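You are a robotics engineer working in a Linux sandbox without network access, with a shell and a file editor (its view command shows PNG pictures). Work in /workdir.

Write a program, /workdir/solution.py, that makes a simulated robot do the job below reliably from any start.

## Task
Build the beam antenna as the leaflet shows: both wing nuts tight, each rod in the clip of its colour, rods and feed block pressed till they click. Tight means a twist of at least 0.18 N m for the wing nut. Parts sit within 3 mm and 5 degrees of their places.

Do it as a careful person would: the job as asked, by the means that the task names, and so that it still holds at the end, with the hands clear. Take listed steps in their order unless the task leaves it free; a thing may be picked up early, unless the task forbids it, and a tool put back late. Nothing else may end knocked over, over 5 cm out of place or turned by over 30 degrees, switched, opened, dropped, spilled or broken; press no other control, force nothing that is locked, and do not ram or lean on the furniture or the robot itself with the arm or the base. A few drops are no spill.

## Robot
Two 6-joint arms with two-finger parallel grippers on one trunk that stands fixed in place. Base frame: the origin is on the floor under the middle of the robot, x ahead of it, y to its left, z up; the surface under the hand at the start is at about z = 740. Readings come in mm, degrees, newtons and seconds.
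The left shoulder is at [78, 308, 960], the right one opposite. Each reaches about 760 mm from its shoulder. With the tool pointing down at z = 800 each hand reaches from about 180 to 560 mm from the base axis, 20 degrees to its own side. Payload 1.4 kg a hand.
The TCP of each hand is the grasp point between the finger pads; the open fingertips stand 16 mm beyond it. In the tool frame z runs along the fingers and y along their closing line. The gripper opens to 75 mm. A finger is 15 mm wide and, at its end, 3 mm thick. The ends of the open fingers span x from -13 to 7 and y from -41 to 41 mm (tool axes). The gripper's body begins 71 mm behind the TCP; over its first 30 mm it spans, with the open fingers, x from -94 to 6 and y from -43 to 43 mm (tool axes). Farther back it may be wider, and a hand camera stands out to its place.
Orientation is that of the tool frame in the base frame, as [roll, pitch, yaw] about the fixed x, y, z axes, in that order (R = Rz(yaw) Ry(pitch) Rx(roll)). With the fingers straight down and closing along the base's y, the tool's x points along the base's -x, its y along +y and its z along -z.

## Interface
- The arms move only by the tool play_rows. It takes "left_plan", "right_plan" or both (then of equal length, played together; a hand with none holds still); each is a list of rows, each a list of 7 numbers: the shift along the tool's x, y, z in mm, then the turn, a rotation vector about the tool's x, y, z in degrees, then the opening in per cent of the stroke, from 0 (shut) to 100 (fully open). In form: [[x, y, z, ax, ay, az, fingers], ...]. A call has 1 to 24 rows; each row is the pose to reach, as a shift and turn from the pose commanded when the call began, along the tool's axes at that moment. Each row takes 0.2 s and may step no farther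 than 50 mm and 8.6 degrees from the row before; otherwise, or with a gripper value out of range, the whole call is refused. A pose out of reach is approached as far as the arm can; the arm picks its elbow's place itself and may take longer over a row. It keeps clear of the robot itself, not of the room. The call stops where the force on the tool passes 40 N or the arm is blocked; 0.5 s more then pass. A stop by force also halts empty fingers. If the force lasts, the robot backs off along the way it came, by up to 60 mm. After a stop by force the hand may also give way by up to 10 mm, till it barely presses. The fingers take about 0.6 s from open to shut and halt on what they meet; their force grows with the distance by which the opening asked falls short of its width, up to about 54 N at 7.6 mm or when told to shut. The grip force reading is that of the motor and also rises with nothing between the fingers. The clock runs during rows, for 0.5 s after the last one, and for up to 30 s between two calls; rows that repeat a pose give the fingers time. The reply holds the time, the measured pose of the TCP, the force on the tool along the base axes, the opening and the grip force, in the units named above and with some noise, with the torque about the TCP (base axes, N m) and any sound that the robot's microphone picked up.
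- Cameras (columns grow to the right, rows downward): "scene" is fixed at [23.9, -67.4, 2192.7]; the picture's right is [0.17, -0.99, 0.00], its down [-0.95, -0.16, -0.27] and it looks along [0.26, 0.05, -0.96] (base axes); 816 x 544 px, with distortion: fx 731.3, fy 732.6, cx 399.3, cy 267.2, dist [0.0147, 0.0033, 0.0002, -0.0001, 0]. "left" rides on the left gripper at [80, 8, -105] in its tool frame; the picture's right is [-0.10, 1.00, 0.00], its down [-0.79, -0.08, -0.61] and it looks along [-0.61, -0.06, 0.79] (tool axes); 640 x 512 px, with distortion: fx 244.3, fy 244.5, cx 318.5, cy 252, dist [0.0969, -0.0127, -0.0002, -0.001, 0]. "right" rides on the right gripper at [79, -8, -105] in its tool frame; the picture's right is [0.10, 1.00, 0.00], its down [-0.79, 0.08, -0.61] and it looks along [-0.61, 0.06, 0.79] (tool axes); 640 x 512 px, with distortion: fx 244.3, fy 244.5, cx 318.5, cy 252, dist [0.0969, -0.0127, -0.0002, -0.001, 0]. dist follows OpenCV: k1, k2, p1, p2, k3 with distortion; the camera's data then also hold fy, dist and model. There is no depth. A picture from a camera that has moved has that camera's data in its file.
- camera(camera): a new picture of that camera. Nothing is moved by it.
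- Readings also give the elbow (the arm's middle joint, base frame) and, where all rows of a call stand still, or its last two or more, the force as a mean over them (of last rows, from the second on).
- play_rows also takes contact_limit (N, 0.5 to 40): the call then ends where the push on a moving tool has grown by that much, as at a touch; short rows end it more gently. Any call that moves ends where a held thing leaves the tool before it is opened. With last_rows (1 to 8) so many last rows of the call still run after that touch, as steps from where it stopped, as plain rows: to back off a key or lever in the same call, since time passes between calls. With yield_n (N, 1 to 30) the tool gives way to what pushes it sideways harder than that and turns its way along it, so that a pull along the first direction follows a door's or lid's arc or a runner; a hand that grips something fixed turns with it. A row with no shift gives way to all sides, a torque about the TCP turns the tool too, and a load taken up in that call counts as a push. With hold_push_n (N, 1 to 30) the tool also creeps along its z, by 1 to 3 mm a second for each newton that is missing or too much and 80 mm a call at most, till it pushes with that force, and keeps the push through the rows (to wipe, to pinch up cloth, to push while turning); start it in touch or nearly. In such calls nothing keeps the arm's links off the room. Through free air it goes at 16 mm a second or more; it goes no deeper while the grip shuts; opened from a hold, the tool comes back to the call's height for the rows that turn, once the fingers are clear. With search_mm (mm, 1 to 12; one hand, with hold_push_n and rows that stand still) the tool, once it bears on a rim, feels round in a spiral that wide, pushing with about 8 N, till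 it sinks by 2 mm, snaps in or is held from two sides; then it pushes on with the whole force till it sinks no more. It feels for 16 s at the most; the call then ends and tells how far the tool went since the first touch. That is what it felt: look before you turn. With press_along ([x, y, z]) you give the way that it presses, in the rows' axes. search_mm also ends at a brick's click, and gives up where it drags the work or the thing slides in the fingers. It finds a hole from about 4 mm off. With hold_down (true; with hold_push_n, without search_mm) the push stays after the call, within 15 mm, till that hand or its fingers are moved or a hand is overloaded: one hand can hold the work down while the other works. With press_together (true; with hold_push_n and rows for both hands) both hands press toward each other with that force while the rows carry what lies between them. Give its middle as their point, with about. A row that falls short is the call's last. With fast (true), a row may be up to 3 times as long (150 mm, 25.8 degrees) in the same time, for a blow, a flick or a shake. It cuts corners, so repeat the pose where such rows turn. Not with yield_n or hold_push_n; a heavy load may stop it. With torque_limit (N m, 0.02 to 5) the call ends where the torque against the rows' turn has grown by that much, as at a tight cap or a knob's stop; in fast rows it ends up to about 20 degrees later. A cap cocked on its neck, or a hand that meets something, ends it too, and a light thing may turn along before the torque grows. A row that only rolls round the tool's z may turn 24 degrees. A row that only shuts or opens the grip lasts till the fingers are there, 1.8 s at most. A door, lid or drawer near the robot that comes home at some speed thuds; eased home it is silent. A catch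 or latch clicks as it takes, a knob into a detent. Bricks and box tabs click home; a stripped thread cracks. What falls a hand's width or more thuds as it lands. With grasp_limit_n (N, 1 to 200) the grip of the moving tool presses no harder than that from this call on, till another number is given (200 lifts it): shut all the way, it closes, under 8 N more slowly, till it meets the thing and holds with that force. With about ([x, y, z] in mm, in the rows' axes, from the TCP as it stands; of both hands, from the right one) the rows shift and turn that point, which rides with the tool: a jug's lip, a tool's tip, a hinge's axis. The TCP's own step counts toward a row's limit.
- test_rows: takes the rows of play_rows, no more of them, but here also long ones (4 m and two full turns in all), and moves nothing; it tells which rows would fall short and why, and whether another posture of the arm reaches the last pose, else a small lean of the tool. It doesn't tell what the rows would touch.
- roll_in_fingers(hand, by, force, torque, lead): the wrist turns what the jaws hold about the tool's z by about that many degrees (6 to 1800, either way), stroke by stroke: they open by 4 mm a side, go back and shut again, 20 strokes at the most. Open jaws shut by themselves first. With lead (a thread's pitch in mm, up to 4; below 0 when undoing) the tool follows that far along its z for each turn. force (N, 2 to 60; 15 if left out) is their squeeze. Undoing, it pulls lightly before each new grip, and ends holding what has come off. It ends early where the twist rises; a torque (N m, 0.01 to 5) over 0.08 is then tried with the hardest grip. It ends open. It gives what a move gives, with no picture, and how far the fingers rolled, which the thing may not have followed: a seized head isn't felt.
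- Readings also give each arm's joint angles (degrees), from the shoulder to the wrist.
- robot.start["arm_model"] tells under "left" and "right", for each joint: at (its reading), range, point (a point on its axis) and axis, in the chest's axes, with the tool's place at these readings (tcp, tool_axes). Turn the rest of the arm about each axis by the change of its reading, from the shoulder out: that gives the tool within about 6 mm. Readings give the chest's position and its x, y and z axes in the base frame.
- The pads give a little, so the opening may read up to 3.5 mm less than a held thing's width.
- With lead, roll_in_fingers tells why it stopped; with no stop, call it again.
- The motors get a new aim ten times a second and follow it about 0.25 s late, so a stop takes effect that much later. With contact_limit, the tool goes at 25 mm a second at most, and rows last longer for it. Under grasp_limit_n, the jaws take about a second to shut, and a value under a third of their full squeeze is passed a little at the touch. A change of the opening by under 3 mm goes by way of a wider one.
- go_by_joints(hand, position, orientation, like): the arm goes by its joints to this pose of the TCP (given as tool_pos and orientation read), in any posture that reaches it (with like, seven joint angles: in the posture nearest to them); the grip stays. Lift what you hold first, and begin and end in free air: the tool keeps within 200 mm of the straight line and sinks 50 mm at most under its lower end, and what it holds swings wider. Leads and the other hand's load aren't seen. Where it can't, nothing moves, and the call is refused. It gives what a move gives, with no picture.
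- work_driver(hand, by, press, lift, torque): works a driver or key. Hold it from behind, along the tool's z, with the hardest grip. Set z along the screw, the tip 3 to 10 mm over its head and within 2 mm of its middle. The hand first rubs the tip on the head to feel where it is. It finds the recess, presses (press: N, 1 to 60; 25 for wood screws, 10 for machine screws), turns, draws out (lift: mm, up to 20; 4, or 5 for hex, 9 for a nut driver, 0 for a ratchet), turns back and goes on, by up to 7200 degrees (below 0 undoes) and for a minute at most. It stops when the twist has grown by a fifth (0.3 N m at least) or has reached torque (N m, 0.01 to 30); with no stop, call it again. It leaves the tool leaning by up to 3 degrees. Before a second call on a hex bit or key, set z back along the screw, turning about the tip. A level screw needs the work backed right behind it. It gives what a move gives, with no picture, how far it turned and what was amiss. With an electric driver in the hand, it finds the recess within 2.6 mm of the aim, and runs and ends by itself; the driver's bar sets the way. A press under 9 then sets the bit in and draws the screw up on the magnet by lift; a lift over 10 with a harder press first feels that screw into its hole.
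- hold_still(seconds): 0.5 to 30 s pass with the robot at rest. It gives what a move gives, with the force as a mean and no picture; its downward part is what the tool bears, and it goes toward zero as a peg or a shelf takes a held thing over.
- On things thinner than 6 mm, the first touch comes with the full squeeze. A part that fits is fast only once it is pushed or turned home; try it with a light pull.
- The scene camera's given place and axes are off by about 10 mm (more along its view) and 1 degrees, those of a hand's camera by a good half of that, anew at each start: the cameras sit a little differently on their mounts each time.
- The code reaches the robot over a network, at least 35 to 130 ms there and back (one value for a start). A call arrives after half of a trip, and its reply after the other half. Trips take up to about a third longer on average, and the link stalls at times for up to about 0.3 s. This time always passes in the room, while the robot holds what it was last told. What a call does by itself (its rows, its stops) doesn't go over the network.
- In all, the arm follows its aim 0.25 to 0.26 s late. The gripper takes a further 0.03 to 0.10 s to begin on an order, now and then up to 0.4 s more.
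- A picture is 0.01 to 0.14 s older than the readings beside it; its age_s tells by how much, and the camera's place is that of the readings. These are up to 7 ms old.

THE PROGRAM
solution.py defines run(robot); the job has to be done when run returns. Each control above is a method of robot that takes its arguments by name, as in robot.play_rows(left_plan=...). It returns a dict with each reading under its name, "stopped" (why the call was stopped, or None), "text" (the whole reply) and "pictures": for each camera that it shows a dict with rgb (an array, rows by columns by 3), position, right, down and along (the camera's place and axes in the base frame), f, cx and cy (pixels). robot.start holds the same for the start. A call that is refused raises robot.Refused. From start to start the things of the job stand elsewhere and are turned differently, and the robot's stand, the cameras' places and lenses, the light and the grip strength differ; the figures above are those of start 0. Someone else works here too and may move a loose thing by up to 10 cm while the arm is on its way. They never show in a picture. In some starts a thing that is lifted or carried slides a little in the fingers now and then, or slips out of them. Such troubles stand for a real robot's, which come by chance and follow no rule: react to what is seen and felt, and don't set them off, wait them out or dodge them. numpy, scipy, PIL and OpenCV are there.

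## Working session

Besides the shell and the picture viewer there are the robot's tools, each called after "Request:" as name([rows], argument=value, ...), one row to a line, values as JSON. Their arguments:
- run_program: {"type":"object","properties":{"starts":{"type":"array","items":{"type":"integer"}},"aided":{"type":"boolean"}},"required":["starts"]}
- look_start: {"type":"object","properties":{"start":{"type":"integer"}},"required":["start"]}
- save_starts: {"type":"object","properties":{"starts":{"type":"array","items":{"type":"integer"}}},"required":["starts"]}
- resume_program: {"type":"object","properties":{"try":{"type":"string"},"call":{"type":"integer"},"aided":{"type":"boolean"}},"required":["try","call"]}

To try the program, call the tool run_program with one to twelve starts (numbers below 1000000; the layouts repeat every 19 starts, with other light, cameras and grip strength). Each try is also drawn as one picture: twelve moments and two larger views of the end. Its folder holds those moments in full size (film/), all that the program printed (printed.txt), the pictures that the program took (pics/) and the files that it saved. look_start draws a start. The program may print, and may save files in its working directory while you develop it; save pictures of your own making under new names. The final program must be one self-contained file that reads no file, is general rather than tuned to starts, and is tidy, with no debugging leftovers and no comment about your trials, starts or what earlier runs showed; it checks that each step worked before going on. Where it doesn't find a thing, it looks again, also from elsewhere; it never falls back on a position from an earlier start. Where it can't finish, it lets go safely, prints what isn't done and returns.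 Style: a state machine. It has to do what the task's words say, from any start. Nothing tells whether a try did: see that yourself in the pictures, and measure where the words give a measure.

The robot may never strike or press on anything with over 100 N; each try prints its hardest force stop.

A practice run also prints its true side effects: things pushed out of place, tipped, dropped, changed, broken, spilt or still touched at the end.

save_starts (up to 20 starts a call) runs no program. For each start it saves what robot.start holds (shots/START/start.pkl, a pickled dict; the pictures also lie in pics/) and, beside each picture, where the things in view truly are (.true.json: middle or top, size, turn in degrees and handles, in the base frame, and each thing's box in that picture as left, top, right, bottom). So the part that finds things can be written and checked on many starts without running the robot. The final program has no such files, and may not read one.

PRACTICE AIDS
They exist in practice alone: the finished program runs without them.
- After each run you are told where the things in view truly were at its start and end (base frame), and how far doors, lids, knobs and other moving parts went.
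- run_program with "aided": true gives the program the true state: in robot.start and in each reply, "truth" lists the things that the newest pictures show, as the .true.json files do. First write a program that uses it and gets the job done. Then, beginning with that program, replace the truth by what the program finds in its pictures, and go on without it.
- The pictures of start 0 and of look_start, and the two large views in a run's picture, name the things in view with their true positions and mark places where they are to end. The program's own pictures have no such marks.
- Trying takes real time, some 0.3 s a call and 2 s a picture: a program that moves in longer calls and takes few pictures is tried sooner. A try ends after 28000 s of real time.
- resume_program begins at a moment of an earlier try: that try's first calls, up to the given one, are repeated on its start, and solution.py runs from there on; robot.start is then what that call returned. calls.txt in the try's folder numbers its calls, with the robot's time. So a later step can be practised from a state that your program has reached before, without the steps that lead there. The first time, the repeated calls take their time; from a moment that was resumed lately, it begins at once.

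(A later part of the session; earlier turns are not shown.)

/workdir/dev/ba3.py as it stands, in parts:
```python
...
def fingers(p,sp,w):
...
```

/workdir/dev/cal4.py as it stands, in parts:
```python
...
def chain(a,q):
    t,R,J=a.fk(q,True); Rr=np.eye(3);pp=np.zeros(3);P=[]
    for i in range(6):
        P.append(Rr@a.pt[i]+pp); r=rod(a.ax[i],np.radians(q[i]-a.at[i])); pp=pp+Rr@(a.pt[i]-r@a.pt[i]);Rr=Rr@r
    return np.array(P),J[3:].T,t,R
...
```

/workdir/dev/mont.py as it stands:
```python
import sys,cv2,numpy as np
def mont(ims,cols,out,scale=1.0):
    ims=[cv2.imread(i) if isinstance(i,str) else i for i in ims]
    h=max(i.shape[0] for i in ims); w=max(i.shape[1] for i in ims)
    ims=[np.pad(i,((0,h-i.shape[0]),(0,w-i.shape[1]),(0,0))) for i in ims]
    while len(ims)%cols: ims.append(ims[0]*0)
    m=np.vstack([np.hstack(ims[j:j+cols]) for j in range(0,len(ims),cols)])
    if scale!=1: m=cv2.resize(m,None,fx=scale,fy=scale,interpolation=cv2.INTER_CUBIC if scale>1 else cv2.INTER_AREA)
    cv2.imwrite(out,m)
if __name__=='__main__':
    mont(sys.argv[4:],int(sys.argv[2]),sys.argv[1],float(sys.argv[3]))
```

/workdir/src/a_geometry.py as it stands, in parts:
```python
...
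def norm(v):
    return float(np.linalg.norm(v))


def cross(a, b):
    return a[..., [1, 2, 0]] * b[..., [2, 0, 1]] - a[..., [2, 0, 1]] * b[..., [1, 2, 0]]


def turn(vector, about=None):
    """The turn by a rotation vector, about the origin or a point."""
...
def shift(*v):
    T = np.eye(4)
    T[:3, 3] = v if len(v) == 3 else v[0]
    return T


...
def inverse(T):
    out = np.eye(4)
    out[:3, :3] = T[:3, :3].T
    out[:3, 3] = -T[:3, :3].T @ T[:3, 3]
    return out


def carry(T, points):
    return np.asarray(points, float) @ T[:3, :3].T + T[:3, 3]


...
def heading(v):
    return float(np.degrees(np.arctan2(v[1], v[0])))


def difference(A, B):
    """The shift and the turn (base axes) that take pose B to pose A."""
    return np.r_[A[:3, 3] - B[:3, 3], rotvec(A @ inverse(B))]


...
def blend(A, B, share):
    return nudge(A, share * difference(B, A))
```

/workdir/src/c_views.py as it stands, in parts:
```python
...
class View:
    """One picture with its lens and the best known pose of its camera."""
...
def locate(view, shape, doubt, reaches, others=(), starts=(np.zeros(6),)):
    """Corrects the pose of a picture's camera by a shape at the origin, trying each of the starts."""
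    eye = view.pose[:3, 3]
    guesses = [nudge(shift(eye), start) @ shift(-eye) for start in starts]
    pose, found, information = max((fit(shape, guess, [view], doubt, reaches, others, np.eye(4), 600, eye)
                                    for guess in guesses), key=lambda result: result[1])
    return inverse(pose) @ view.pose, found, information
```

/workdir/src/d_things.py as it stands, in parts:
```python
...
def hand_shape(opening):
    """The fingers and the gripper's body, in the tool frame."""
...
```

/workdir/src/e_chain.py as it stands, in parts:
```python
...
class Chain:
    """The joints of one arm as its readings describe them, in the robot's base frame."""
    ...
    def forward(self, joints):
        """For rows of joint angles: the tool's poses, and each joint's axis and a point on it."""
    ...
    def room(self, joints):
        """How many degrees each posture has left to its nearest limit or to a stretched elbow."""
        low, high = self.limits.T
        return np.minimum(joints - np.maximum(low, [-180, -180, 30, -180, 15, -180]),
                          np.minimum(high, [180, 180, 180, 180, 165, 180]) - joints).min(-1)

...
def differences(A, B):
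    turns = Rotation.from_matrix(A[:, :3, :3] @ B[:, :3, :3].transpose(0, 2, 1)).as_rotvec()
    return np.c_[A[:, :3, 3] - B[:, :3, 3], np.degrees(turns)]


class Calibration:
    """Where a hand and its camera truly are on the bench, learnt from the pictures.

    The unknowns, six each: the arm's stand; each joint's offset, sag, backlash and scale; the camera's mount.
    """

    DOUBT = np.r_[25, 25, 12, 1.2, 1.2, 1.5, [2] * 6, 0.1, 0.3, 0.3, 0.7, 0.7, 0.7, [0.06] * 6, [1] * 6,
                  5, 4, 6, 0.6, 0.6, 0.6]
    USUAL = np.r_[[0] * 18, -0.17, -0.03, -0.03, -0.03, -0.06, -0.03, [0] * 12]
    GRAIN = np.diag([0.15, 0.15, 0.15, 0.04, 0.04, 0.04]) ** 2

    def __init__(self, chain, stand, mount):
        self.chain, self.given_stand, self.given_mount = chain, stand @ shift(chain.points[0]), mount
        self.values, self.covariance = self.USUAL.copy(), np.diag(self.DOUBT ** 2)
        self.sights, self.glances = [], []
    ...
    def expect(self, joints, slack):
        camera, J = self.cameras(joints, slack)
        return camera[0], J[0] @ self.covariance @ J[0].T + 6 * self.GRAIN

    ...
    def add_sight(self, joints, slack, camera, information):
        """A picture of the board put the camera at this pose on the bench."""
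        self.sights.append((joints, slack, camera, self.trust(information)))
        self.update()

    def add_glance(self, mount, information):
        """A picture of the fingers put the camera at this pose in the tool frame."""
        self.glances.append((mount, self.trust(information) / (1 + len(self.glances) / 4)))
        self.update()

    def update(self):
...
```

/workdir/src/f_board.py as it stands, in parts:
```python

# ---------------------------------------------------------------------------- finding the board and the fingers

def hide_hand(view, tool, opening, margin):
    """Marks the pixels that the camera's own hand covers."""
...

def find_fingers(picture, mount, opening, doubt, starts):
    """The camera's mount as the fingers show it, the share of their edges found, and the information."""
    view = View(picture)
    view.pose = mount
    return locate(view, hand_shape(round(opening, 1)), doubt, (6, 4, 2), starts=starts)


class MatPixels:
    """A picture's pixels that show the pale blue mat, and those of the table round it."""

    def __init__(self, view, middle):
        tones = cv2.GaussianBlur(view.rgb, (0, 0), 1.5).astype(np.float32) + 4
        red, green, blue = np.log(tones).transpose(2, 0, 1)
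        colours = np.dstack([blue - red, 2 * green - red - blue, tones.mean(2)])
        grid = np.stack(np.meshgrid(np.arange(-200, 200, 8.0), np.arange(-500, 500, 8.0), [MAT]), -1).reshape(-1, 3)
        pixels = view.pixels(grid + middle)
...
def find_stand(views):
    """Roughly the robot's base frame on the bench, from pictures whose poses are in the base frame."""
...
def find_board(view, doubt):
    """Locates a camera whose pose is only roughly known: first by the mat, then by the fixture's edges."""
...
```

```bash
cd /workdir; cat > src/g_arm.py <<'E'


# ---------------------------------------------------------------------------- one arm


class Trouble(Exception):
    """A step did not work as planned."""


def read_pose(reply, side):
    T = shift(reply[side + "_tool_pos"])
    T[:3, :3] = Rotation.from_euler("xyz", reply[side + "_orientation"], degrees=True).as_matrix()
    return T


def row_lengths(poses):
    """The steps between these poses, as shares of the longest step that a row may take."""
    steps = differences(poses[1:], poses[:-1])
    return np.maximum(np.linalg.norm(steps[:, :3], axis=1) / 50, np.linalg.norm(steps[:, 3:], axis=1) / 8.6)


class Arm:
    """Moves one hand to true poses on the bench, allowing for the soft joints and their friction."""

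    STIFFNESS = np.radians([80, 80, 80, 10, 10, 10])
    FRICTION = np.array([[-0.23, -0.65, -0.7, -0.4, -0.42, -0.38], [0.23, 0.85, 0.5, 0.45, 0.42, 0.38]])

    def __init__(self, robot, side):
        self.robot, self.side, self.sign = robot, side, 1 if side == "left" else -1
        self.chain = Chain(robot.start["arm_model"][side], np.array(robot.start["chest position"]))
        self.mount = inverse(read_pose(robot.start, side)) @ View(robot.start["pictures"][side]).pose
        self.calibration = Calibration(self.chain, np.eye(4), self.mount)
        self.friction, self.correction = self.FRICTION.copy(), np.eye(4)
        self.take(robot.start)
        self.aim, self.asked, self.aim_known = self.joints, STROKE, False

    def take(self, reply):
        self.reply = reply
        self.joints = self.chain.solve(read_pose(reply, self.side)[None])[0]
        self.opening = float(reply[self.side + "_grip_width"])
        self.force = np.array(reply[self.side + "_wrist_force"], float)
        self.torque = np.array(reply[self.side + "_torque"], float)

    @property
    def slack(self):
        return self.aim - self.joints

    @property
    def pose(self):
        return self.correction @ self.calibration.tools(self.joints, self.slack)[0]

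    def solve(self, poses, slack=0.0):
        return self.calibration.joints(inverse(self.correction) @ np.reshape(poses, (-1, 4, 4)), slack)

    def poses(self, joints):
        return self.correction @ self.calibration.tools(joints)

    def effort(self, joints, force, point=(0, 0, 0), torque=(0, 0, 0)):
        """How far the aim must lead these joints to put this force at a point of the tool, and this torque."""
        tool, axes, points = self.chain.forward(joints)
        back = self.calibration.stand[:3, :3].T
        lever = (tool[:, :3, :3] @ np.array(point, float) + tool[:, :3, 3])[:, None] - points
        moment = cross(lever, (np.array(force, float) @ back.T).reshape(-1, 1, 3)) / 1000 + back @ np.array(torque)
        return (axes * moment).sum(2) / self.STIFFNESS

    def jump(self, joints):
        """Goes to a posture in free air by an absolute order, after which the aim is known exactly."""
        tool = self.chain.forward(joints)[0][0]
        like = np.zeros(7)
        like[self.chain.used] = joints
        self.take(self.robot.go_by_joints(
            hand=self.side, position=tool[:3, 3].tolist(), like=like.tolist(),
            orientation=Rotation.from_matrix(tool[:3, :3]).as_euler("xyz", degrees=True).tolist()))
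        self.aim, self.aim_known = np.array(joints, float), not self.reply["stopped"]

    def play(self, aims, opening=None, **options):
        """Plays rows through these aims of the joints, with more rows where the steps are too long."""
        aims = np.vstack([self.aim, aims])
        while (lengths := row_lengths(self.chain.forward(aims)[0])).max() > 0.97:
            long = np.flatnonzero(lengths > 0.97)
            aims = np.insert(aims, long + 1, (aims[long] + aims[long + 1]) / 2, axis=0)
        self.asked = self.asked if opening is None else opening
        aims, sounds = aims[1:], ""
        while len(aims):
            tools = self.chain.forward(np.vstack([self.aim, aims[:24]]))[0]
            steps = differences(inverse(tools[0]) @ tools[1:], np.eye(4)[None])
            steps = steps[:np.argmax(np.r_[np.linalg.norm(steps[:, 3:], axis=1), 999] > 168)]
            rows = np.c_[steps, np.full(len(steps), 100 * self.asked / STROKE)].round(4).tolist()
            self.take(self.robot.play_rows(**{self.side + "_plan": rows}, **options))
            sounds += self.reply["text"]
            if self.reply["stopped"] or "out of reach" in self.reply["text"]:
                self.aim, self.aim_known = self.joints, False
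                raise Trouble(f"the {self.side} arm stopped: {self.reply['stopped'] or 'out of reach'}")
            self.aim, aims = aims[len(rows) - 1], aims[len(rows):]
        return sounds

    def grip(self, opening, rows=3):
        self.play([self.aim] * rows, opening)

    def lead(self, path):
        """How far the aim must lead each posture of a path for the joints to overcome their friction."""
        lead, anchor, leads = self.slack.clip(*self.friction), self.joints, []
        for joints in path:
            moved = abs(joints - anchor) > 0.03
            lead = np.where(moved, np.where(joints > anchor, self.friction[1], self.friction[0]), lead)
            anchor = np.where(moved, joints, anchor)
            leads.append(lead)
        return np.array(leads)

    def travel(self, path, pace=0.8, opening=None, rest=1):
        """Follows a path of postures from the present one, easing in and out; pace 1 is the top speed."""
        path = np.vstack([self.joints, path])
        gone = np.r_[0, np.cumsum(row_lengths(self.chain.forward(path)[0]) + 1e-6)]
        ramp = 1 + 2.5 * min(1, pace + 0.2)
        count = int(np.ceil(gone[-1] / pace + ramp))
        k = np.arange(count) + 0.5
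        speed = np.minimum(1, np.minimum(k / ramp, ((count - k) / (ramp + 0.5)) ** 1.5))
        steps = np.column_stack([np.interp(np.cumsum(speed) / speed.sum() * gone[-1], gone, q) for q in path.T])
        aims = steps + self.lead(steps)
        return self.play(np.vstack([aims, *[aims[-1]] * rest]), opening)

    def line(self, start, goal):
        """The postures along a straight line between two poses."""
        count = int(3 * row_lengths(np.array([start, goal]))[0]) + 1
        return self.solve([blend(start, goal, (k + 1) / count) for k in range(count)])

    def slide(self, goal, pace=0.3, opening=None, rest=1):
        path = self.line(self.pose, goal)
        if self.chain.room(path).min() < -6:
            raise Trouble(f"the {self.side} arm cannot reach there")
        lead = self.lead(path)[-1]
        return self.travel(path + self.solve(goal, lead) - path[-1], pace, opening, rest)

    def settle(self, goal, within=0.5, tries=4, point=(0, 0, 0)):
        """Nudges the joints, each from the side on which it rests, till a point of the tool is at its goal."""
        for attempt in range(tries + 1):
            off = difference(goal @ shift(point), self.pose @ shift(point))
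            if attempt == tries or (norm(off[:3]) < within and norm(off[3:]) < 2 * within):
                return norm(off[:3])
            error = self.solve(goal, self.slack)[0] - self.joints
            way, due = (error > 0).astype(int), abs(error) > within * np.array([0.05, 0.05, 0.05, 0.1, 0.1, 0.5])
            lead, before = np.where(due, self.friction[way, range(6)], self.slack), self.joints
            aim = np.where(due, self.solve(goal, lead)[0] + lead, self.aim)
            self.play([self.aim + share * (aim - self.aim) for share in (0.6, 0.9, 1, 1)])
            moved = abs(self.joints - before) > 0.3 * abs(error)
            learnt = np.where(moved, self.slack, self.slack + 0.05 * np.sign(error))
            learnt = np.where(due, 0.3 * lead + 0.7 * learnt, self.friction[way, range(6)])
            self.friction[way, range(6)] = learnt.clip(self.FRICTION[way, range(6)] - 0.6,
                                                       self.FRICTION[way, range(6)] + 0.6)

    def picture(self):
        picture = self.robot.camera(camera=self.side)["pictures"][self.side]
        self.joints = self.chain.solve((View(picture).pose @ inverse(self.mount))[None])[0]
        return picture

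    def study_fingers(self, pictures, opening):
        """Finds how the camera sits on the hand from pictures of the empty fingers."""
        views = [View(picture) for picture in pictures]
        for view in views:
            view.pose = self.calibration.mount
        shape, eye, doubt = hand_shape(round(opening, 1)), views[0].pose[:3, 3], Calibration.DOUBT[30:]
        starts = sorted(itertools.product((0, -5, 5, -10, 10), (0, -4, 4, -8, 8), (0, -7, 7, -14, 14)), key=norm)
        results = []
        for start in starts:
            results.append(fit(shape, shift(start), views, doubt, (6, 4, 2), prior=np.eye(4), most=120, pivot=eye))
            if len(results) > 6 and max(result[1] for result in results) > 0.78:
                break
        pose = max(results, key=lambda result: result[1])[0]
        pose, found, information = fit(shape, pose, views, doubt, (3, 2), prior=np.eye(4), pivot=eye)
        if found > 0.55:
            self.calibration.add_glance(inverse(pose) @ views[0].pose, information / len(views))
        return found

    def look(self, others=(), held=None, picture=None):
        """Takes a picture and locates it by the fixture, which also teaches the calibration."""
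        view, calibration = View(picture or self.picture()), self.calibration
        view.pose, doubt = calibration.expect(self.joints, self.slack)
        expected, tool = view.pose, view.pose @ inverse(calibration.mount)
        hide_hand(view, tool, self.opening, 3 if calibration.glances else 14)
        others = [*others, (held[0], tool @ held[1])] if held else others
        blur = 240 * np.sqrt(np.trace(doubt[:3, :3]) / 200 ** 2 + np.radians(1) ** 2 * np.trace(doubt[3:, 3:]))
        if blur > 9:
            pose, view.found, information = find_board(view, doubt)
        else:
            pose, view.found, information = locate(view, FIXTURE, doubt, (8, 4, 2) if blur > 2 else (5, 3, 2), others)
            if view.found < 0.55:
                pose, view.found, information = locate(view, FIXTURE, 9 * doubt, (14, 8, 4, 2), others)
        view.pose = pose if view.found > 0.5 else expected
        if view.found > 0.55:
            calibration.add_sight(self.joints, self.slack, pose, information)
        self.correction = view.pose @ inverse(calibration.expect(self.joints, self.slack)[0])
        view.tool, view.surprise = view.pose @ inverse(calibration.mount), difference(pose, expected)
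        return view
E
python3 - <<'E'
p='/workdir/src/f_board.py'; s=open(p).read()
i=s.index('def find_fingers'); j=s.index('class MatPixels')
s=s[:i]+s[j:]
s=s.replace("finding the board and the fingers","finding the board")
open(p,'w').write(s)
p='/workdir/src/e_chain.py'; s=open(p).read()
s=s.replace('''    DOUBT = np.r_[25, 25, 12, 1.2, 1.2, 1.5,''','''    DOUBT = np.r_[25, 25, 12, 1.2, 1.2, 2.5,''')
open(p,'w').write(s)
E
cat > dev/exp.py <<'E'
"""harness for experiments"""
from load import *
import traceback
class Rec:
    """records the calls"""
    def __init__(s,robot): s.r=robot; s.start=robot.start; s.Refused=robot.Refused; s.n=0; s.f=open('log.txt','w'); s.calls=[]; s.truth=robot.start.get('truth'); s.t=0
    def __getattr__(s,name):
        def call(**k):
            r=getattr(s.r,name)(**k); s.n+=1; s.t=r.get('t',s.t)
            if r.get('truth'): s.truth=r['truth']
            s.calls.append((name,k,{a:b for a,b in r.items() if a!='pictures'})); return r
        return call
    def log(s,*a): print(f'[{s.n} {s.t}]',*a,file=s.f,flush=True)
    def save(s): pickle.dump(s.calls,open('calls.pkl','wb'))
def down(p,yaw=0,tilt=0,side=0): return shift(p)@turn(yaw*Z)@turn(-tilt*Y)@turn(side*X)@np.diag([-1.,1,-1,1])
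def pack(v):
    return dict(png=cv2.imencode('.png',v.rgb)[1],lens=v.lens,dist=v.dist,pose=v.pose,blind=np.packbits(v.blind),**{k:getattr(v,k) for k in('found','tool','surprise','note') if hasattr(v,k)})
def unpack(d):
    v=View.__new__(View); v.__dict__.update(d); v.rgb=cv2.imdecode(d['png'],1); v.blind=np.unpackbits(d['blind']).reshape(v.rgb.shape[:2])>0; v.smooth=None; return v
def loadviews(run):
    out=[]
    with open(f'/workdir/runs/{run}/views.pkl','rb') as f:
        while True:
            try: out.append(unpack(pickle.load(f)))
            except EOFError: return out
def keep(v,note=None):
    v.note=note
    with open('views.pkl','ab') as f: pickle.dump(pack(v),f)
    return v
def begin(robot):
    arms={h:Arm(robot,h) for h in('left','right')}
    vs={c:View(p) for c,p in robot.start['pictures'].items()}
    for h,a in arms.items(): hide_hand(vs[h],read_pose(robot.start,h),a.opening,14)
    stand=find_stand(list(vs.values()))
    for h,a in arms.items():
        a.calibration=Calibration(a.chain,stand,a.mount)
    return arms,stand
def park(a): return np.array([-40.*a.sign*a.chain.axes[0,2]*-1,5,95,78,90,0])
def swing(a,goal,pace=.8,**k):
    q=a.solve(goal)[0] if np.ndim(goal)==2 else goal
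    a.travel(np.linspace(a.joints,q,30)[1:],pace,**k)
def reachable(a,p,yaw=None,least=0):
    base=carry(a.calibration.stand,a.chain.points[0]); az=heading(np.array(p)-base)
    for t in range(least,60,3):
        T=shift(p)@turn(az*Z)@turn(-t*Y)@turn(((az if yaw is None else yaw)-az)*Z)@np.diag([-1.,1,-1,1])
        if a.chain.room(a.solve(T))[0]>8: return T
def wrapper(f):
    def run(robot):
        R=Rec(robot)
        try: f(R)
        except Exception: R.log(traceback.format_exc()); print(traceback.format_exc()[-600:])
        R.save(); print('cpu',round(time.process_time()),'t',R.t)
    return run
E
cat > dev/e1.py <<'E'
from exp import *
def main(R):
    arms,stand=begin(R)
    L,Rt=arms['left'],arms['right']
    for a in sorted(arms.values(),key=lambda a:-a.sign*a.reply[a.side+'_tool_pos'][1]):
        a.start=R.start['pictures'][a.side]; v=keep(a.look(picture=a.start),(a.side,'start')); R.log(a.side,v.found,v.surprise)
        a.jump(park(a))
    keep(View(R.camera(camera='scene')['pictures']['scene']),('scene',stand))
    for a in (L,Rt):
        pics=[a.start]
        for k,(x,y,z,yaw) in enumerate([(-170,330,900,10),(-20,340,890,-10),(-20,190,890,-25),(-20,40,900,-10),(-170,30,900,-25),(-170,180,890,0)]):
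            T=reachable(a,[x,y*a.sign,z],yaw*a.sign)
            if T is None: R.log('skip'); continue
            swing(a,T,rest=2,opening=75 if k<3 else 20); pics.append(a.picture())
            if k==2: R.log('fingers',a.study_fingers(pics,75),a.calibration.values[30:]); pics=[pics[-1]]
            v=keep(a.look(picture=pics[-1]),(a.side,k)); R.log(a.side,k,round(v.found,2),v.surprise,'err',difference(a.pose,T))
        R.log('fingers',a.study_fingers(pics[1:],a.opening),a.calibration.values[30:])
        rng=np.random.default_rng(0)
        for y in (200,60):
            T=reachable(a,[0,y*a.sign,850],0)
            if T is None: continue
            swing(a,shift(0,0,40)@T); keep(a.look(),(a.side,'over'))
            for k in range(5):
                G=shift(rng.normal(size=3)*[0,4,1,1,.6][k])@T
                if k==0: a.slide(G)
                E=[difference(a.pose,G)[:3]]
                for i in range(4):
                    n=R.n; a.settle(G,.3,1)
                    if R.n>n: E.append(difference(a.pose,G)[:3])
                v=keep(a.look(),(a.side,'servo')); R.log('servo',k,np.round(E,1).tolist(),'seen',difference(a.pose,G),round(v.found,2))
            R.log(a.joints,a.friction.round(2).tolist())
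        swing(a,shift(0,0,70)@a.pose); swing(a,park(a),opening=75)
run=wrapper(main)
E
cat > solution.py <<'E'
import sys
sys.path.insert(0,'/workdir/dev')
from e1 import run
E
cd dev; python3 -c "
from exp import *
for s in (0,):
  st=pickle.load(open(f'../shots/{s}/start.pkl','rb'))
  R=type('R',(),dict(start=st)); arms,stand=begin(R)
  for a in arms.values():
    print(a.look(picture=st['pictures'][a.side]).found,a.pose[:3,3],a.chain.forward(park(a))[0][0],reachable(a,[0,60*a.sign,850],0))
"
```

```text
0.8371414563438395 [-161.7   435.25  985.89] [[ -0.77  -0.64   0.03 258.43]
 [ -0.64   0.77   0.02 466.56]
 [ -0.03  -0.    -1.   997.74]
 [  0.     0.     0.     1.  ]] [[ -1.  -0.   0.   0.]
 [  0.   1.   0.  60.]
 [  0.   0.  -1. 850.]
 [  0.   0.   0.   1.]]
0.8144492503179163 [-123.93 -184.3   984.84] [[  -0.77    0.64    0.03  258.43]
 [   0.64    0.77   -0.02 -466.57]
 [  -0.03    0.     -1.    997.78]
 [   0.      0.      0.      1.  ]] [[ -1.  -0.   0.   0.]
 [  0.   1.   0. -60.]
 [  0.   0.  -1. 850.]
 [  0.   0.   0.   1.]]
```

Request:
run_program(starts=[0,1,2,6], aided=true)

```text
start 0: the program ran to its end; ended at 181 s after 143 calls; force stops 0; side effects: none; picture: runs/008_start0/film.png
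truly, at the start (base frame, mm): mast bracket middle [349.0, -61.0, 758.0], turned 78.0 degrees; black antenna rod middle [350.0, 131.0, 768.0], turned 112.0 degrees; white antenna rod middle [565.0, -177.0, 768.0], turned 167.0 degrees; brown antenna rod middle [536.0, 197.0, 764.0], turned 5.0 degrees; red antenna rod middle [492.0, -386.0, 764.0], turned -18.0 degrees; orange antenna rod middle [305.0, 249.0, 764.0], turned 140.0 degrees; yellow antenna rod middle [593.0, -388.0, 764.0], turned 168.0 degrees; green antenna rod middle [547.0, 352.0, 764.0], turned -104.0 degrees; blue antenna rod middle [382.0, -430.0, 764.0], turned -177.0 degrees; purple feed block middle [369.0, -215.0, 767.0], turned 140.0 degrees; wing nut middle [532.0, 28.0, 762.0], turned 104.0 degrees; wing nut middle [389.0, -168.0, 762.0], turned 59.0 degrees; teal t-shirt middle [379.0, 585.0, 778.0], its own corners (two of the hem, then the upper outer ends) [[388.0, 707.0, 746.0], [369.0, 559.0, 745.0], [436.0, 579.0, 745.0], [403.0, 623.0, 750.0]], the middle of its top edge [405.0, 628.0, 770.0], 18% lying open; laundry basket middle [375.0, 590.0, 780.0], turned -90.0 degrees; antenna boom middle [460.0, -30.0, 782.0], turned -90.0 degrees; beam antenna work board middle [435.0, -30.0, 759.0], turned -90.0 degrees
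truly, at the end (base frame, mm): mast bracket middle [349.0, -61.0, 758.0], turned 78.0 degrees; black antenna rod middle [350.0, 131.0, 768.0], turned 112.0 degrees; white antenna rod middle [565.0, -177.0, 768.0], turned 167.0 degrees; brown antenna rod middle [536.0, 197.0, 764.0], turned 5.0 degrees; red antenna rod middle [492.0, -386.0, 764.0], turned -18.0 degrees; orange antenna rod middle [305.0, 249.0, 764.0], turned 140.0 degrees; yellow antenna rod middle [593.0, -388.0, 764.0], turned 168.0 degrees; green antenna rod middle [547.0, 352.0, 764.0], turned -104.0 degrees; blue antenna rod middle [382.0, -430.0, 764.0], turned -177.0 degrees; purple feed block middle [369.0, -215.0, 767.0], turned 140.0 degrees; wing nut middle [532.0, 28.0, 762.0], turned 104.0 degrees; wing nut middle [389.0, -168.0, 762.0], turned 59.0 degrees; teal t-shirt middle [379.0, 585.0, 778.0], its own corners (two of the hem, then the upper outer ends) [[388.0, 707.0, 746.0], [369.0, 559.0, 745.0], [436.0, 579.0, 745.0], [403.0, 623.0, 750.0]], the middle of its top edge [405.0, 628.0, 770.0], 18% lying open; laundry basket middle [375.0, 590.0, 780.0], turned -90.0 degrees
cpu 9 t 181.2

start 1: the program ran to its end; ended at 183 s after 143 calls; force stops 0; side effects: none; picture: runs/008_start1/film.png
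truly, at the start (base frame, mm): mast bracket middle [425.0, 64.0, 758.0], turned -20.0 degrees; black antenna rod middle [500.0, 208.0, 768.0], turned 0.0 degrees; white antenna rod middle [421.0, -575.0, 757.0], turned 16.0 degrees; brown antenna rod middle [723.0, 187.0, 752.0], turned -15.0 degrees; red antenna rod middle [536.0, -489.0, 762.0], turned 22.0 degrees; orange antenna rod middle [395.0, 236.0, 764.0], turned -138.0 degrees; yellow antenna rod middle [495.0, -307.0, 764.0], turned 157.0 degrees; green antenna rod middle [570.0, 208.0, 768.0], turned 0.0 degrees; blue antenna rod middle [349.0, -503.0, 752.0], turned -170.0 degrees; purple feed block middle [665.0, -422.0, 767.0], turned -3.0 degrees; wing nut middle [345.0, 29.0, 750.0], turned -36.0 degrees; wing nut middle [405.0, -354.0, 762.0], turned -174.0 degrees; antenna boom middle [560.0, -130.0, 782.0], turned -90.0 degrees; beam antenna work board middle [535.0, -130.0, 759.0], turned -90.0 degrees
truly, at the end (base frame, mm): mast bracket middle [425.0, 64.0, 758.0], turned -20.0 degrees; black antenna rod middle [500.0, 208.0, 768.0], turned 0.0 degrees; white antenna rod middle [421.0, -575.0, 757.0], turned 16.0 degrees; brown antenna rod middle [723.0, 187.0, 752.0], turned -15.0 degrees; red antenna rod middle [536.0, -489.0, 762.0], turned 22.0 degrees; orange antenna rod middle [395.0, 236.0, 764.0], turned -138.0 degrees; yellow antenna rod middle [495.0, -307.0, 764.0], turned 157.0 degrees; green antenna rod middle [570.0, 208.0, 768.0], turned 0.0 degrees; blue antenna rod middle [349.0, -503.0, 752.0], turned -170.0 degrees; purple feed block middle [665.0, -422.0, 767.0], turned -3.0 degrees; wing nut middle [345.0, 29.0, 750.0], turned -36.0 degrees; wing nut middle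 [405.0, -354.0, 762.0], turned -174.0 degrees; teal t-shirt middle [479.0, 485.0, 778.0], its own corners (two of the hem, then the upper outer ends) [[488.0, 607.0, 746.0], [469.0, 459.0, 745.0], [536.0, 479.0, 745.0], [503.0, 523.0, 750.0]], the middle of its top edge [505.0, 527.0, 770.0], 18% lying open; laundry basket middle [475.0, 490.0, 780.0], turned -90.0 degrees
cpu 8 t 183.3

start 2: the program ran to its end; ended at 115 s after 86 calls; force stops 0; side effects: none; picture: runs/008_start2/film.png
truly, at the start (base frame, mm): mast bracket middle [430.0, -113.0, 758.0], turned -107.0 degrees; black antenna rod middle [450.0, 158.0, 768.0], turned 0.0 degrees; white antenna rod middle [329.0, -516.0, 768.0], turned 14.0 degrees; brown antenna rod middle [545.0, 150.0, 764.0], turned -6.0 degrees; red antenna rod middle [449.0, -585.0, 764.0], turned 164.0 degrees; orange antenna rod middle [697.0, 145.0, 750.0], turned 133.0 degrees; yellow antenna rod middle [637.0, -187.0, 764.0], turned 179.0 degrees; green antenna rod middle [330.0, 185.0, 764.0], turned 153.0 degrees; blue antenna rod middle [393.0, -375.0, 764.0], turned -88.0 degrees; purple feed block middle [558.0, -491.0, 762.0], turned 133.0 degrees; wing nut middle [559.0, -173.0, 762.0], turned -52.0 degrees; wing nut middle [514.0, -461.0, 762.0], turned 36.0 degrees; antenna boom middle [510.0, -180.0, 782.0], turned -90.0 degrees; beam antenna work board middle [485.0, -180.0, 759.0], turned -90.0 degrees
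truly, at the end (base frame, mm): mast bracket middle [430.0, -113.0, 758.0], turned -107.0 degrees; white antenna rod middle [329.0, -516.0, 768.0], turned 14.0 degrees; brown antenna rod middle [545.0, 150.0, 764.0], turned -6.0 degrees; red antenna rod middle [449.0, -585.0, 764.0], turned 164.0 degrees; orange antenna rod middle [697.0, 145.0, 750.0], turned 133.0 degrees; yellow antenna rod middle [637.0, -187.0, 764.0], turned 179.0 degrees; green antenna rod middle [330.0, 185.0, 764.0], turned 153.0 degrees; blue antenna rod middle [393.0, -375.0, 764.0], turned -88.0 degrees; purple feed block middle [558.0, -491.0, 762.0], turned 133.0 degrees; wing nut middle [559.0, -173.0, 762.0], turned -52.0 degrees; wing nut middle [514.0, -461.0, 762.0], turned 36.0 degrees; antenna boom middle [510.0, -180.0, 782.0], turned -90.0 degrees; beam antenna work board middle [485.0, -180.0, 759.0], turned -90.0 degrees; teal t-shirt middle [429.0, 435.0, 778.0], its own corners (two of the hem, then the upper outer ends) [[438.0, 557.0, 746.0], [419.0, 409.0, 745.0], [486.0, 429.0, 745.0], [453.0, 473.0, 750.0]], the middle of its top edge [455.0, 478.0, 770.0], 18% lying open; laundry basket middle [425.0, 440.0, 780.0], turned -90.0 degrees; beam antenna leaflet middle [796.0, -195.0, 873.0], turned -92.0 degrees
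; keep(a.look(),(a.side,'over'))
    ~~~~~^^^^^^^^^^^^^^^^^^^
  File "/workdir/dev/exp.py", line 41, in swing
    a.travel(np.linspace(a.joints,q,30)[1:],pace,**k)
    ~~~~~~~~^^^^^^^^^^^^^^^^^^^^^^^^^^^^^^^^^^^^^^^^^
  File "/workdir/src/g_arm.py", line 120, in travel
    return self.play(np.vstack([aims, *[aims[-1]] * rest]), opening)
           ~~~~~~~~~^^^^^^^^^^^^^^^^^^^^^^^^^^^^^^^^^^^^^^^^^^^^^^^^
  File "/workdir/src/g_arm.py", line 93, in play
    raise Trouble(f"the {self.side} arm stopped: {self.reply['stopped'] or 'out of reach'}")
load.Trouble: the right arm stopped: out of reach

cpu 7 t 114.7

start 6: the program ran to its end; ended at 183 s after 144 calls; force stops 0; side effects: none; picture: runs/008_start6/film.png
truly, at the start (base frame, mm): mast bracket middle [612.0, 226.0, 758.0], turned 67.0 degrees; black antenna rod middle [404.0, 534.0, 764.0], turned -169.0 degrees; white antenna rod middle [363.0, 136.0, 768.0], turned 94.0 degrees; brown antenna rod middle [559.0, 540.0, 764.0], turned -110.0 degrees; red antenna rod middle [551.0, -230.0, 750.0], turned 86.0 degrees; orange antenna rod middle [376.0, 420.0, 764.0], turned -79.0 degrees; yellow antenna rod middle [593.0, 58.0, 764.0], turned 143.0 degrees; green antenna rod middle [292.0, 547.0, 752.0], turned -177.0 degrees; blue antenna rod middle [461.0, -77.0, 764.0], turned -2.0 degrees; purple feed block middle [297.0, 236.0, 755.0], turned 22.0 degrees; wing nut middle [632.0, 340.0, 762.0], turned 75.0 degrees; wing nut middle [550.0, 311.0, 762.0], turned -139.0 degrees; antenna boom middle [510.0, 220.0, 782.0], turned -90.0 degrees; beam antenna work board middle [485.0, 220.0, 759.0], turned -90.0 degrees
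truly, at the end (base frame, mm): mast bracket middle [612.0, 226.0, 758.0], turned 67.0 degrees; black antenna rod middle [404.0, 534.0, 764.0], turned -169.0 degrees; white antenna rod middle [363.0, 136.0, 768.0], turned 94.0 degrees; brown antenna rod middle [559.0, 540.0, 764.0], turned -110.0 degrees; red antenna rod middle [551.0, -230.0, 750.0], turned 86.0 degrees; orange antenna rod middle [376.0, 420.0, 764.0], turned -79.0 degrees; yellow antenna rod middle [593.0, 58.0, 764.0], turned 143.0 degrees; green antenna rod middle [292.0, 547.0, 752.0], turned -177.0 degrees; blue antenna rod middle [461.0, -77.0, 764.0], turned -2.0 degrees; purple feed block middle [297.0, 236.0, 755.0], turned 22.0 degrees; wing nut middle [632.0, 340.0, 762.0], turned 75.0 degrees; wing nut middle [550.0, 311.0, 762.0], turned -139.0 degrees; antenna boom middle [510.0, 220.0, 782.0], turned -90.0 degrees; beam antenna work board middle [485.0, 220.0, 759.0], turned -90.0 degrees
cpu 9 t 183.1
```

```bash
cd /workdir; cat runs/008_start1/log.txt | cut -c1-230; python3 - <<'E'
import pickle
c=pickle.load(open('/workdir/runs/008_start2/calls.pkl','rb'))
print(c[-1][2]['text'][:900])
E
tail -22 runs/008_start2/log.txt | head -6 | cut -c1-200
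```

```text
[0 0] right 0.7637197704978936 [-2.42  8.34  5.06 -0.47 -0.07 -1.9 ]
[1 2.3] left 0.8597707626118923 [13.89 10.84 -3.48  0.01  2.2  -0.5 ]
[5 8.0] left 0 0.76 [ 1.76  1.69  3.73 -0.65 -0.21 -0.12] err [ 3.02  2.6   3.83 -0.54 -0.53  0.36]
[7 11.2] left 1 0.76 [-2.18 -4.49  1.23 -0.16  0.38 -0.07] err [-10.61   0.28  -3.17   0.51   0.47  -0.21]
[9 14.4] fingers 0.8208302967224382 [-12.79  -4.48   6.59   0.32  -0.49   0.24]
[9 14.4] left 2 0.78 [-0.07  0.12  0.04  0.14  0.08 -0.1 ] err [-4.54  7.23  3.87  0.12  1.13  0.27]
[11 17.3] left 3 0.78 [ 0.57  0.31  0.05  0.13 -0.12 -0.2 ] err [ 3.13  1.63  2.73 -0.25 -0.51  0.1 ]
[13 20.0] left 4 0.8 [-0.56 -0.81 -0.48 -0.03 -0.09 -0.16] err [ 1.22  2.23 -4.02  0.42  0.05  0.26]
[15 22.7] left 5 0.8 [ 0.39 -0.03 -0.32  0.03 -0.03 -0.01] err [-0.68  0.61 -2.03  0.26  0.14  0.01]
[15 22.7] fingers 0.8340489586425011 [-13.06  -4.15   6.66   0.46  -0.4    0.33]
[23 32.9] servo 0 [[-1.1, 1.9, -6.4], [0.0, 1.0, -1.1], [0.4, 0.4, -0.6], [-0.0, 1.2, -1.9], [-0.1, -0.1, -0.7]] seen [-0.13  0.09 -0.57  0.08 -0.11 -0.21] 0.74
[28 38.6] servo 1 [[-0.5, 2.2, -2.0], [0.1, 0.9, 0.1], [1.0, -0.2, 0.6], [-1.0, -0.0, -0.5], [-0.4, -0.2, 0.5]] seen [-0.79 -0.07  0.25 -0.14 -0.19  0.08] 0.75
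[33 44.2] servo 2 [[-1.7, -3.2, 2.4], [0.6, 0.5, -1.0], [0.1, -0.6, -0.3], [0.5, 0.0, 1.2], [-0.4, 1.1, -4.3]] seen [-1.04  0.96 -4.59 -0.05  0.08  0.25] 0.75
[38 49.8] servo 3 [[1.5, 2.5, -5.3], [1.4, -0.5, 2.0], [-0.6, 0.1, 0.0], [2.3, -1.0, 0.7], [0.4, 0.2, -0.5]] seen [ 0.07  0.7  -1.08 -0.13  0.09  0.16] 0.76
[43 55.6] servo 4 [[0.2, 0.2, -0.3], [-1.2, 1.1, 0.0], [-0.9, 0.4, 0.3], [-0.8, 0.2, -0.4], [0.4, 0.1, -0.1]] seen [ 0.12  0.1  -0.07 -0.06 -0.15 -0.06] 0.74
[43 55.6] [23.46 56.82 50.26 49.22 90.75 24.25] [[-0.22, -0.85, -0.35, 0.01, -0.26, -0.12], [0.32, 0.71, 0.06, -0.08, 0.05, 0.36]]
[51 65.6] servo 0 [[-0.2, -0.3, 2.9], [-1.9, 0.9, -3.5], [-1.1, 0.4, -2.3], [0.6, -0.2, 1.9], [0.6, -0.9, 2.3]] seen [-0.05 -0.53  2.03 -0.19 -0.33 -0.15] 0.75
[56 71.2] servo 1 [[-1.7, -4.7, 2.5], [0.6, 0.1, -0.4], [0.2, -0.5, -0.5], [-0.4, 0.6, -0.6], [-1.2, 0.4, -0.2]] seen [-1.58  0.71 -0.5  -0.    0.19  0.19] 0.75
[61 76.9] servo 2 [[-1.3, 5.5, -1.4], [-0.5, 0.7, -0.9], [-0.1, 0.3, -0.1], [0.3, -0.3, 0.0], [0.1, -0.5, 0.3]] seen [ 0.03 -0.47 -0.1  -0.17 -0.03  0.03] 0.76
[66 82.5] servo 3 [[0.5, -1.2, 1.0], [-0.2, 0.5, -1.0], [-0.5, 0.3, -1.4], [-0.3, 0.6, -1.5], [-0.2, 0.1, -0.6]] seen [-0.74  0.49 -0.86  0.15  0.22  0.04] 0.75
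[71 88.1] servo 4 [[0.7, 0.9, -1.7], [-0.9, 0.5, -1.5], [-0.3, 0.2, -1.7], [-0.4, -0.2, 1.0], [-0.2, -0.4, 0.6]] seen [-0.35 -0.06  0.3  -0.02  0.02  0.04] 0.76
[71 88.1] [34.96 61.49 46.22 33.58 89.9  36.1 ] [[-0.21, -0.65, -1.11, 0.01, -0.09, -0.05], [0.28, 0.79, 0.1, 0.62, 0.14, 0.36]]
[75 98.2] right 0 0.84 [ 5.09  3.3  -1.13  0.87  0.2   0.  ] err [ 4.23  3.76 -1.39  0.96  0.25 -0.18]
[77 101.4] right 1 0.84 [-0.52  1.68 -0.01  0.26  0.17  0.04] err [-4.49  1.46 -1.75 -0.03  0.31  0.02]
[79 104.0] fingers 0.8731599555018286 [-0.69 -3.08 -3.86 -0.21 -0.61  0.29]
[79 104.0] right 2 0.79 [ 0.15  0.77 -0.25 -0.06  0.09  0.09] err [ 2.58  3.16 -3.14  0.02  0.1  -0.13]
[81 106.9] right 3 0.82 [ 0.02 -0.29 -0.51 -0.04  0.03  0.02] err [-1.93 -1.58 -6.2  -0.19  1.07 -0.04]
[83 109.6] right 4 0.82 [ 0.16 -0.37 -0.17 -0.04  0.02 -0.03] err [ 0.49  0.13 -1.59 -0.04 -0.13 -0.15]
[85 112.3] right 5 0.8 [-0.23  0.54  0.06  0.03  0.01  0.05] err [ 0.03  0.33 -1.27 -0.37  0.17  0.5 ]
[85 112.3] fingers 0.8294415775873129 [-0.84 -3.33 -3.99 -0.29 -0.55  0.24]
[93 122.3] servo 0 [[-0.3, -1.4, -3.7], [-0.5, 2.0, -4.1], [-0.1, 0.5, -0.2], [1.2, -1.7, -0.1], [0.0, -0.6, -0.1]] seen [ 0.46 -0.55  0.27  0.04  0.05 -0.4 ] 0.82
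[98 127.9] servo 1 [[0.0, 1.6, -1.2], [-1.0, 0.7, 0.9], [-0.6, -1.5, -1.1], [0.6, -1.2, -3.1], [0.6, -0.6, -1.0]] seen [ 0.63  0.06 -1.34  0.12 -0.04  0.2 ] 0.83
[103 133.6] servo 2 [[-0.3, -3.0, 0.8], [0.5, 0.2, 2.0], [1.3, -0.2, 0.2], [0.6, 0.2, -0.7], [0.9, -0.0, 1.0]] seen [ 1.44  0.35  1.03  0.08 -0.4  -0.16] 0.83
[108 139.2] servo 3 [[4.0, 1.9, 0.3], [-0.6, 0.6, 1.1], [2.4, -1.9, 3.3], [0.4, -0.1, -0.1], [0.5, 0.1, 0.0]] seen [ 0.69 -0.06  0.05  0.07 -0.04  0.05] 0.83
[113 144.8] servo 4 [[0.8, -0.6, 0.8], [0.4, 0.6, 0.7], [-0.4, -0.0, -0.2], [-1.2, 0.0, 2.7], [-1.7, -0.3, -0.2]] seen [-1.47  0.03 -0.19 -0.    0.21 -0.31] 0.84
[113 144.8] [-3.43 59.89 43.72 66.58 89.77 -4.53] [[-0.2, -0.73, -1.17, -0.24, -0.39, -0.4], [0.24, 1.31, 0.1, 0.49, 0.31, 0.34]]
[121 154.8] servo 0 [[-0.0, 0.8, -0.6], [-0.3, 0.0, -1.2], [-0.5, -0.1, -2.3], [0.9, 0.2, -2.3], [0.6, 1.1, 0.3]] seen [ 0.72  1.39  0.04  0.08 -0.02  0.03] 0.78
[126 160.4] servo 1 [[-0.9, -2.8, 0.6], [1.1, 0.3, 1.0], [0.4, 0.0, -2.7], [-2.6, -1.3, -2.1], [3.3, 0.5, 3.8]] seen [ 3.79  0.96  3.98  0.32 -0.99  0.  ] 0.8
[131 166.1] servo 2 [[4.1, 5.8, 3.1], [-3.3, -1.1, -1.0], [-0.4, -0.1, 1.9], [1.2, 2.4, 0.4], [1.2, 1.5, 0.2]] seen [ 1.17  1.9   0.24 -0.01 -0.36  0.13] 0.8
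[136 171.7] servo 3 [[1.6, 1.1, 1.3], [0.2, -0.3, -0.6], [-1.0, -1.5, 1.1], [-0.4, -0.8, -2.2], [0.7, 1.3, 1.9]] seen [ 1.19  1.44  2.31 -0.06 -0.25 -0.02] 0.8
[141 177.3] servo 4 [[2.6, 1.8, 1.4], [0.4, -1.2, 0.3], [0.4, -1.0, 0.6], [-0.7, -0.1, 0.5], [-0.6, 0.4, -1.1]] seen [-0.51  1.   -1.66 -0.02 -0.04  0.43] 0.79
[141 177.3] [11.58 59.36 44.81 62.74 89.21  9.57] [[-0.21, -0.96, -0.77, -0.26, -0.28, -0.43], [0.2, 1.0, 0.33, 0.33, 0.27, 0.29]]
t: 114.7
left_tool_pos: [257.5, 466.7, 998.7]
left_orientation: [179.7, 2.1, -139.8]
left_wrist_force: [0.8, 0.2, 0.2]
left_torque: [0.02, -0.01, 0.02]
left_grip_width: 75.0
left_finger_force: 0.0
left_joint angles: [-40.0, 4.8, 0.0, 95.0, 78.1, 90.3, 0.2]
left_elbow: [92.0, 326.9, 1222.9]
right_tool_pos: [500.7, -376.5, 907.7]
right_orientation: [-179.9, -0.4, -175.9]
right_wrist_force: [0.7, -0.4, 0.9]
right_torque: [0.04, -0.03, 0.0]
right_grip_width: 19.5
right_finger_force: 0.0
right_joint angles: [-8.6, 58.1, 0.0, 34.7, 87.6, 90.1, -12.6]
right_elbow: [301.2, -335.8, 1100.0]
right hand out of reach, approached as far as the arm can: row 7 (row 7: joint 4 at its end (1 is at the shoulder); short by 12.0 mm and 0.0 degrees)
right joints allow a turn about the tool's z of: [130.0, -100.0]
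chest position: [-0.0, -0.0, 960.0]
chest axes: [[1.0, 0.0, 0.0], [0.0, 1.0, 0.0], [0.0, 0.0, 1.0
[79 104.3] right 2 0.8 [ 0.43  0.39  0.31 -0.05 -0.    0.1 ] err [-2.81 -1.77  1.83 -0.16  0.79 -0.07]
[81 107.1] right 3 0.82 [-1.2   0.53 -0.13 -0.06  0.01  0.07] err [-2.55 -0.69 -3.65  0.3   0.43 -0.02]
[83 109.8] right 4 0.82 [-1.19 -0.29  0.06  0.01  0.07 -0.  ] err [ 0.43 -0.51 -2.72 -0.16  0.12  0.02]
[85 112.4] right 5 0.81 [ 0.11  0.57 -0.17 -0.01  0.03  0.16] err [ 0.99  1.77  0.36 -0.32 -0.12  0.33]
[85 112.4] fingers 0.8485913418215325 [ 0.15  4.2   7.24  0.01 -0.12  0.43]
[86 114.7] Traceback (most recent call last):
```

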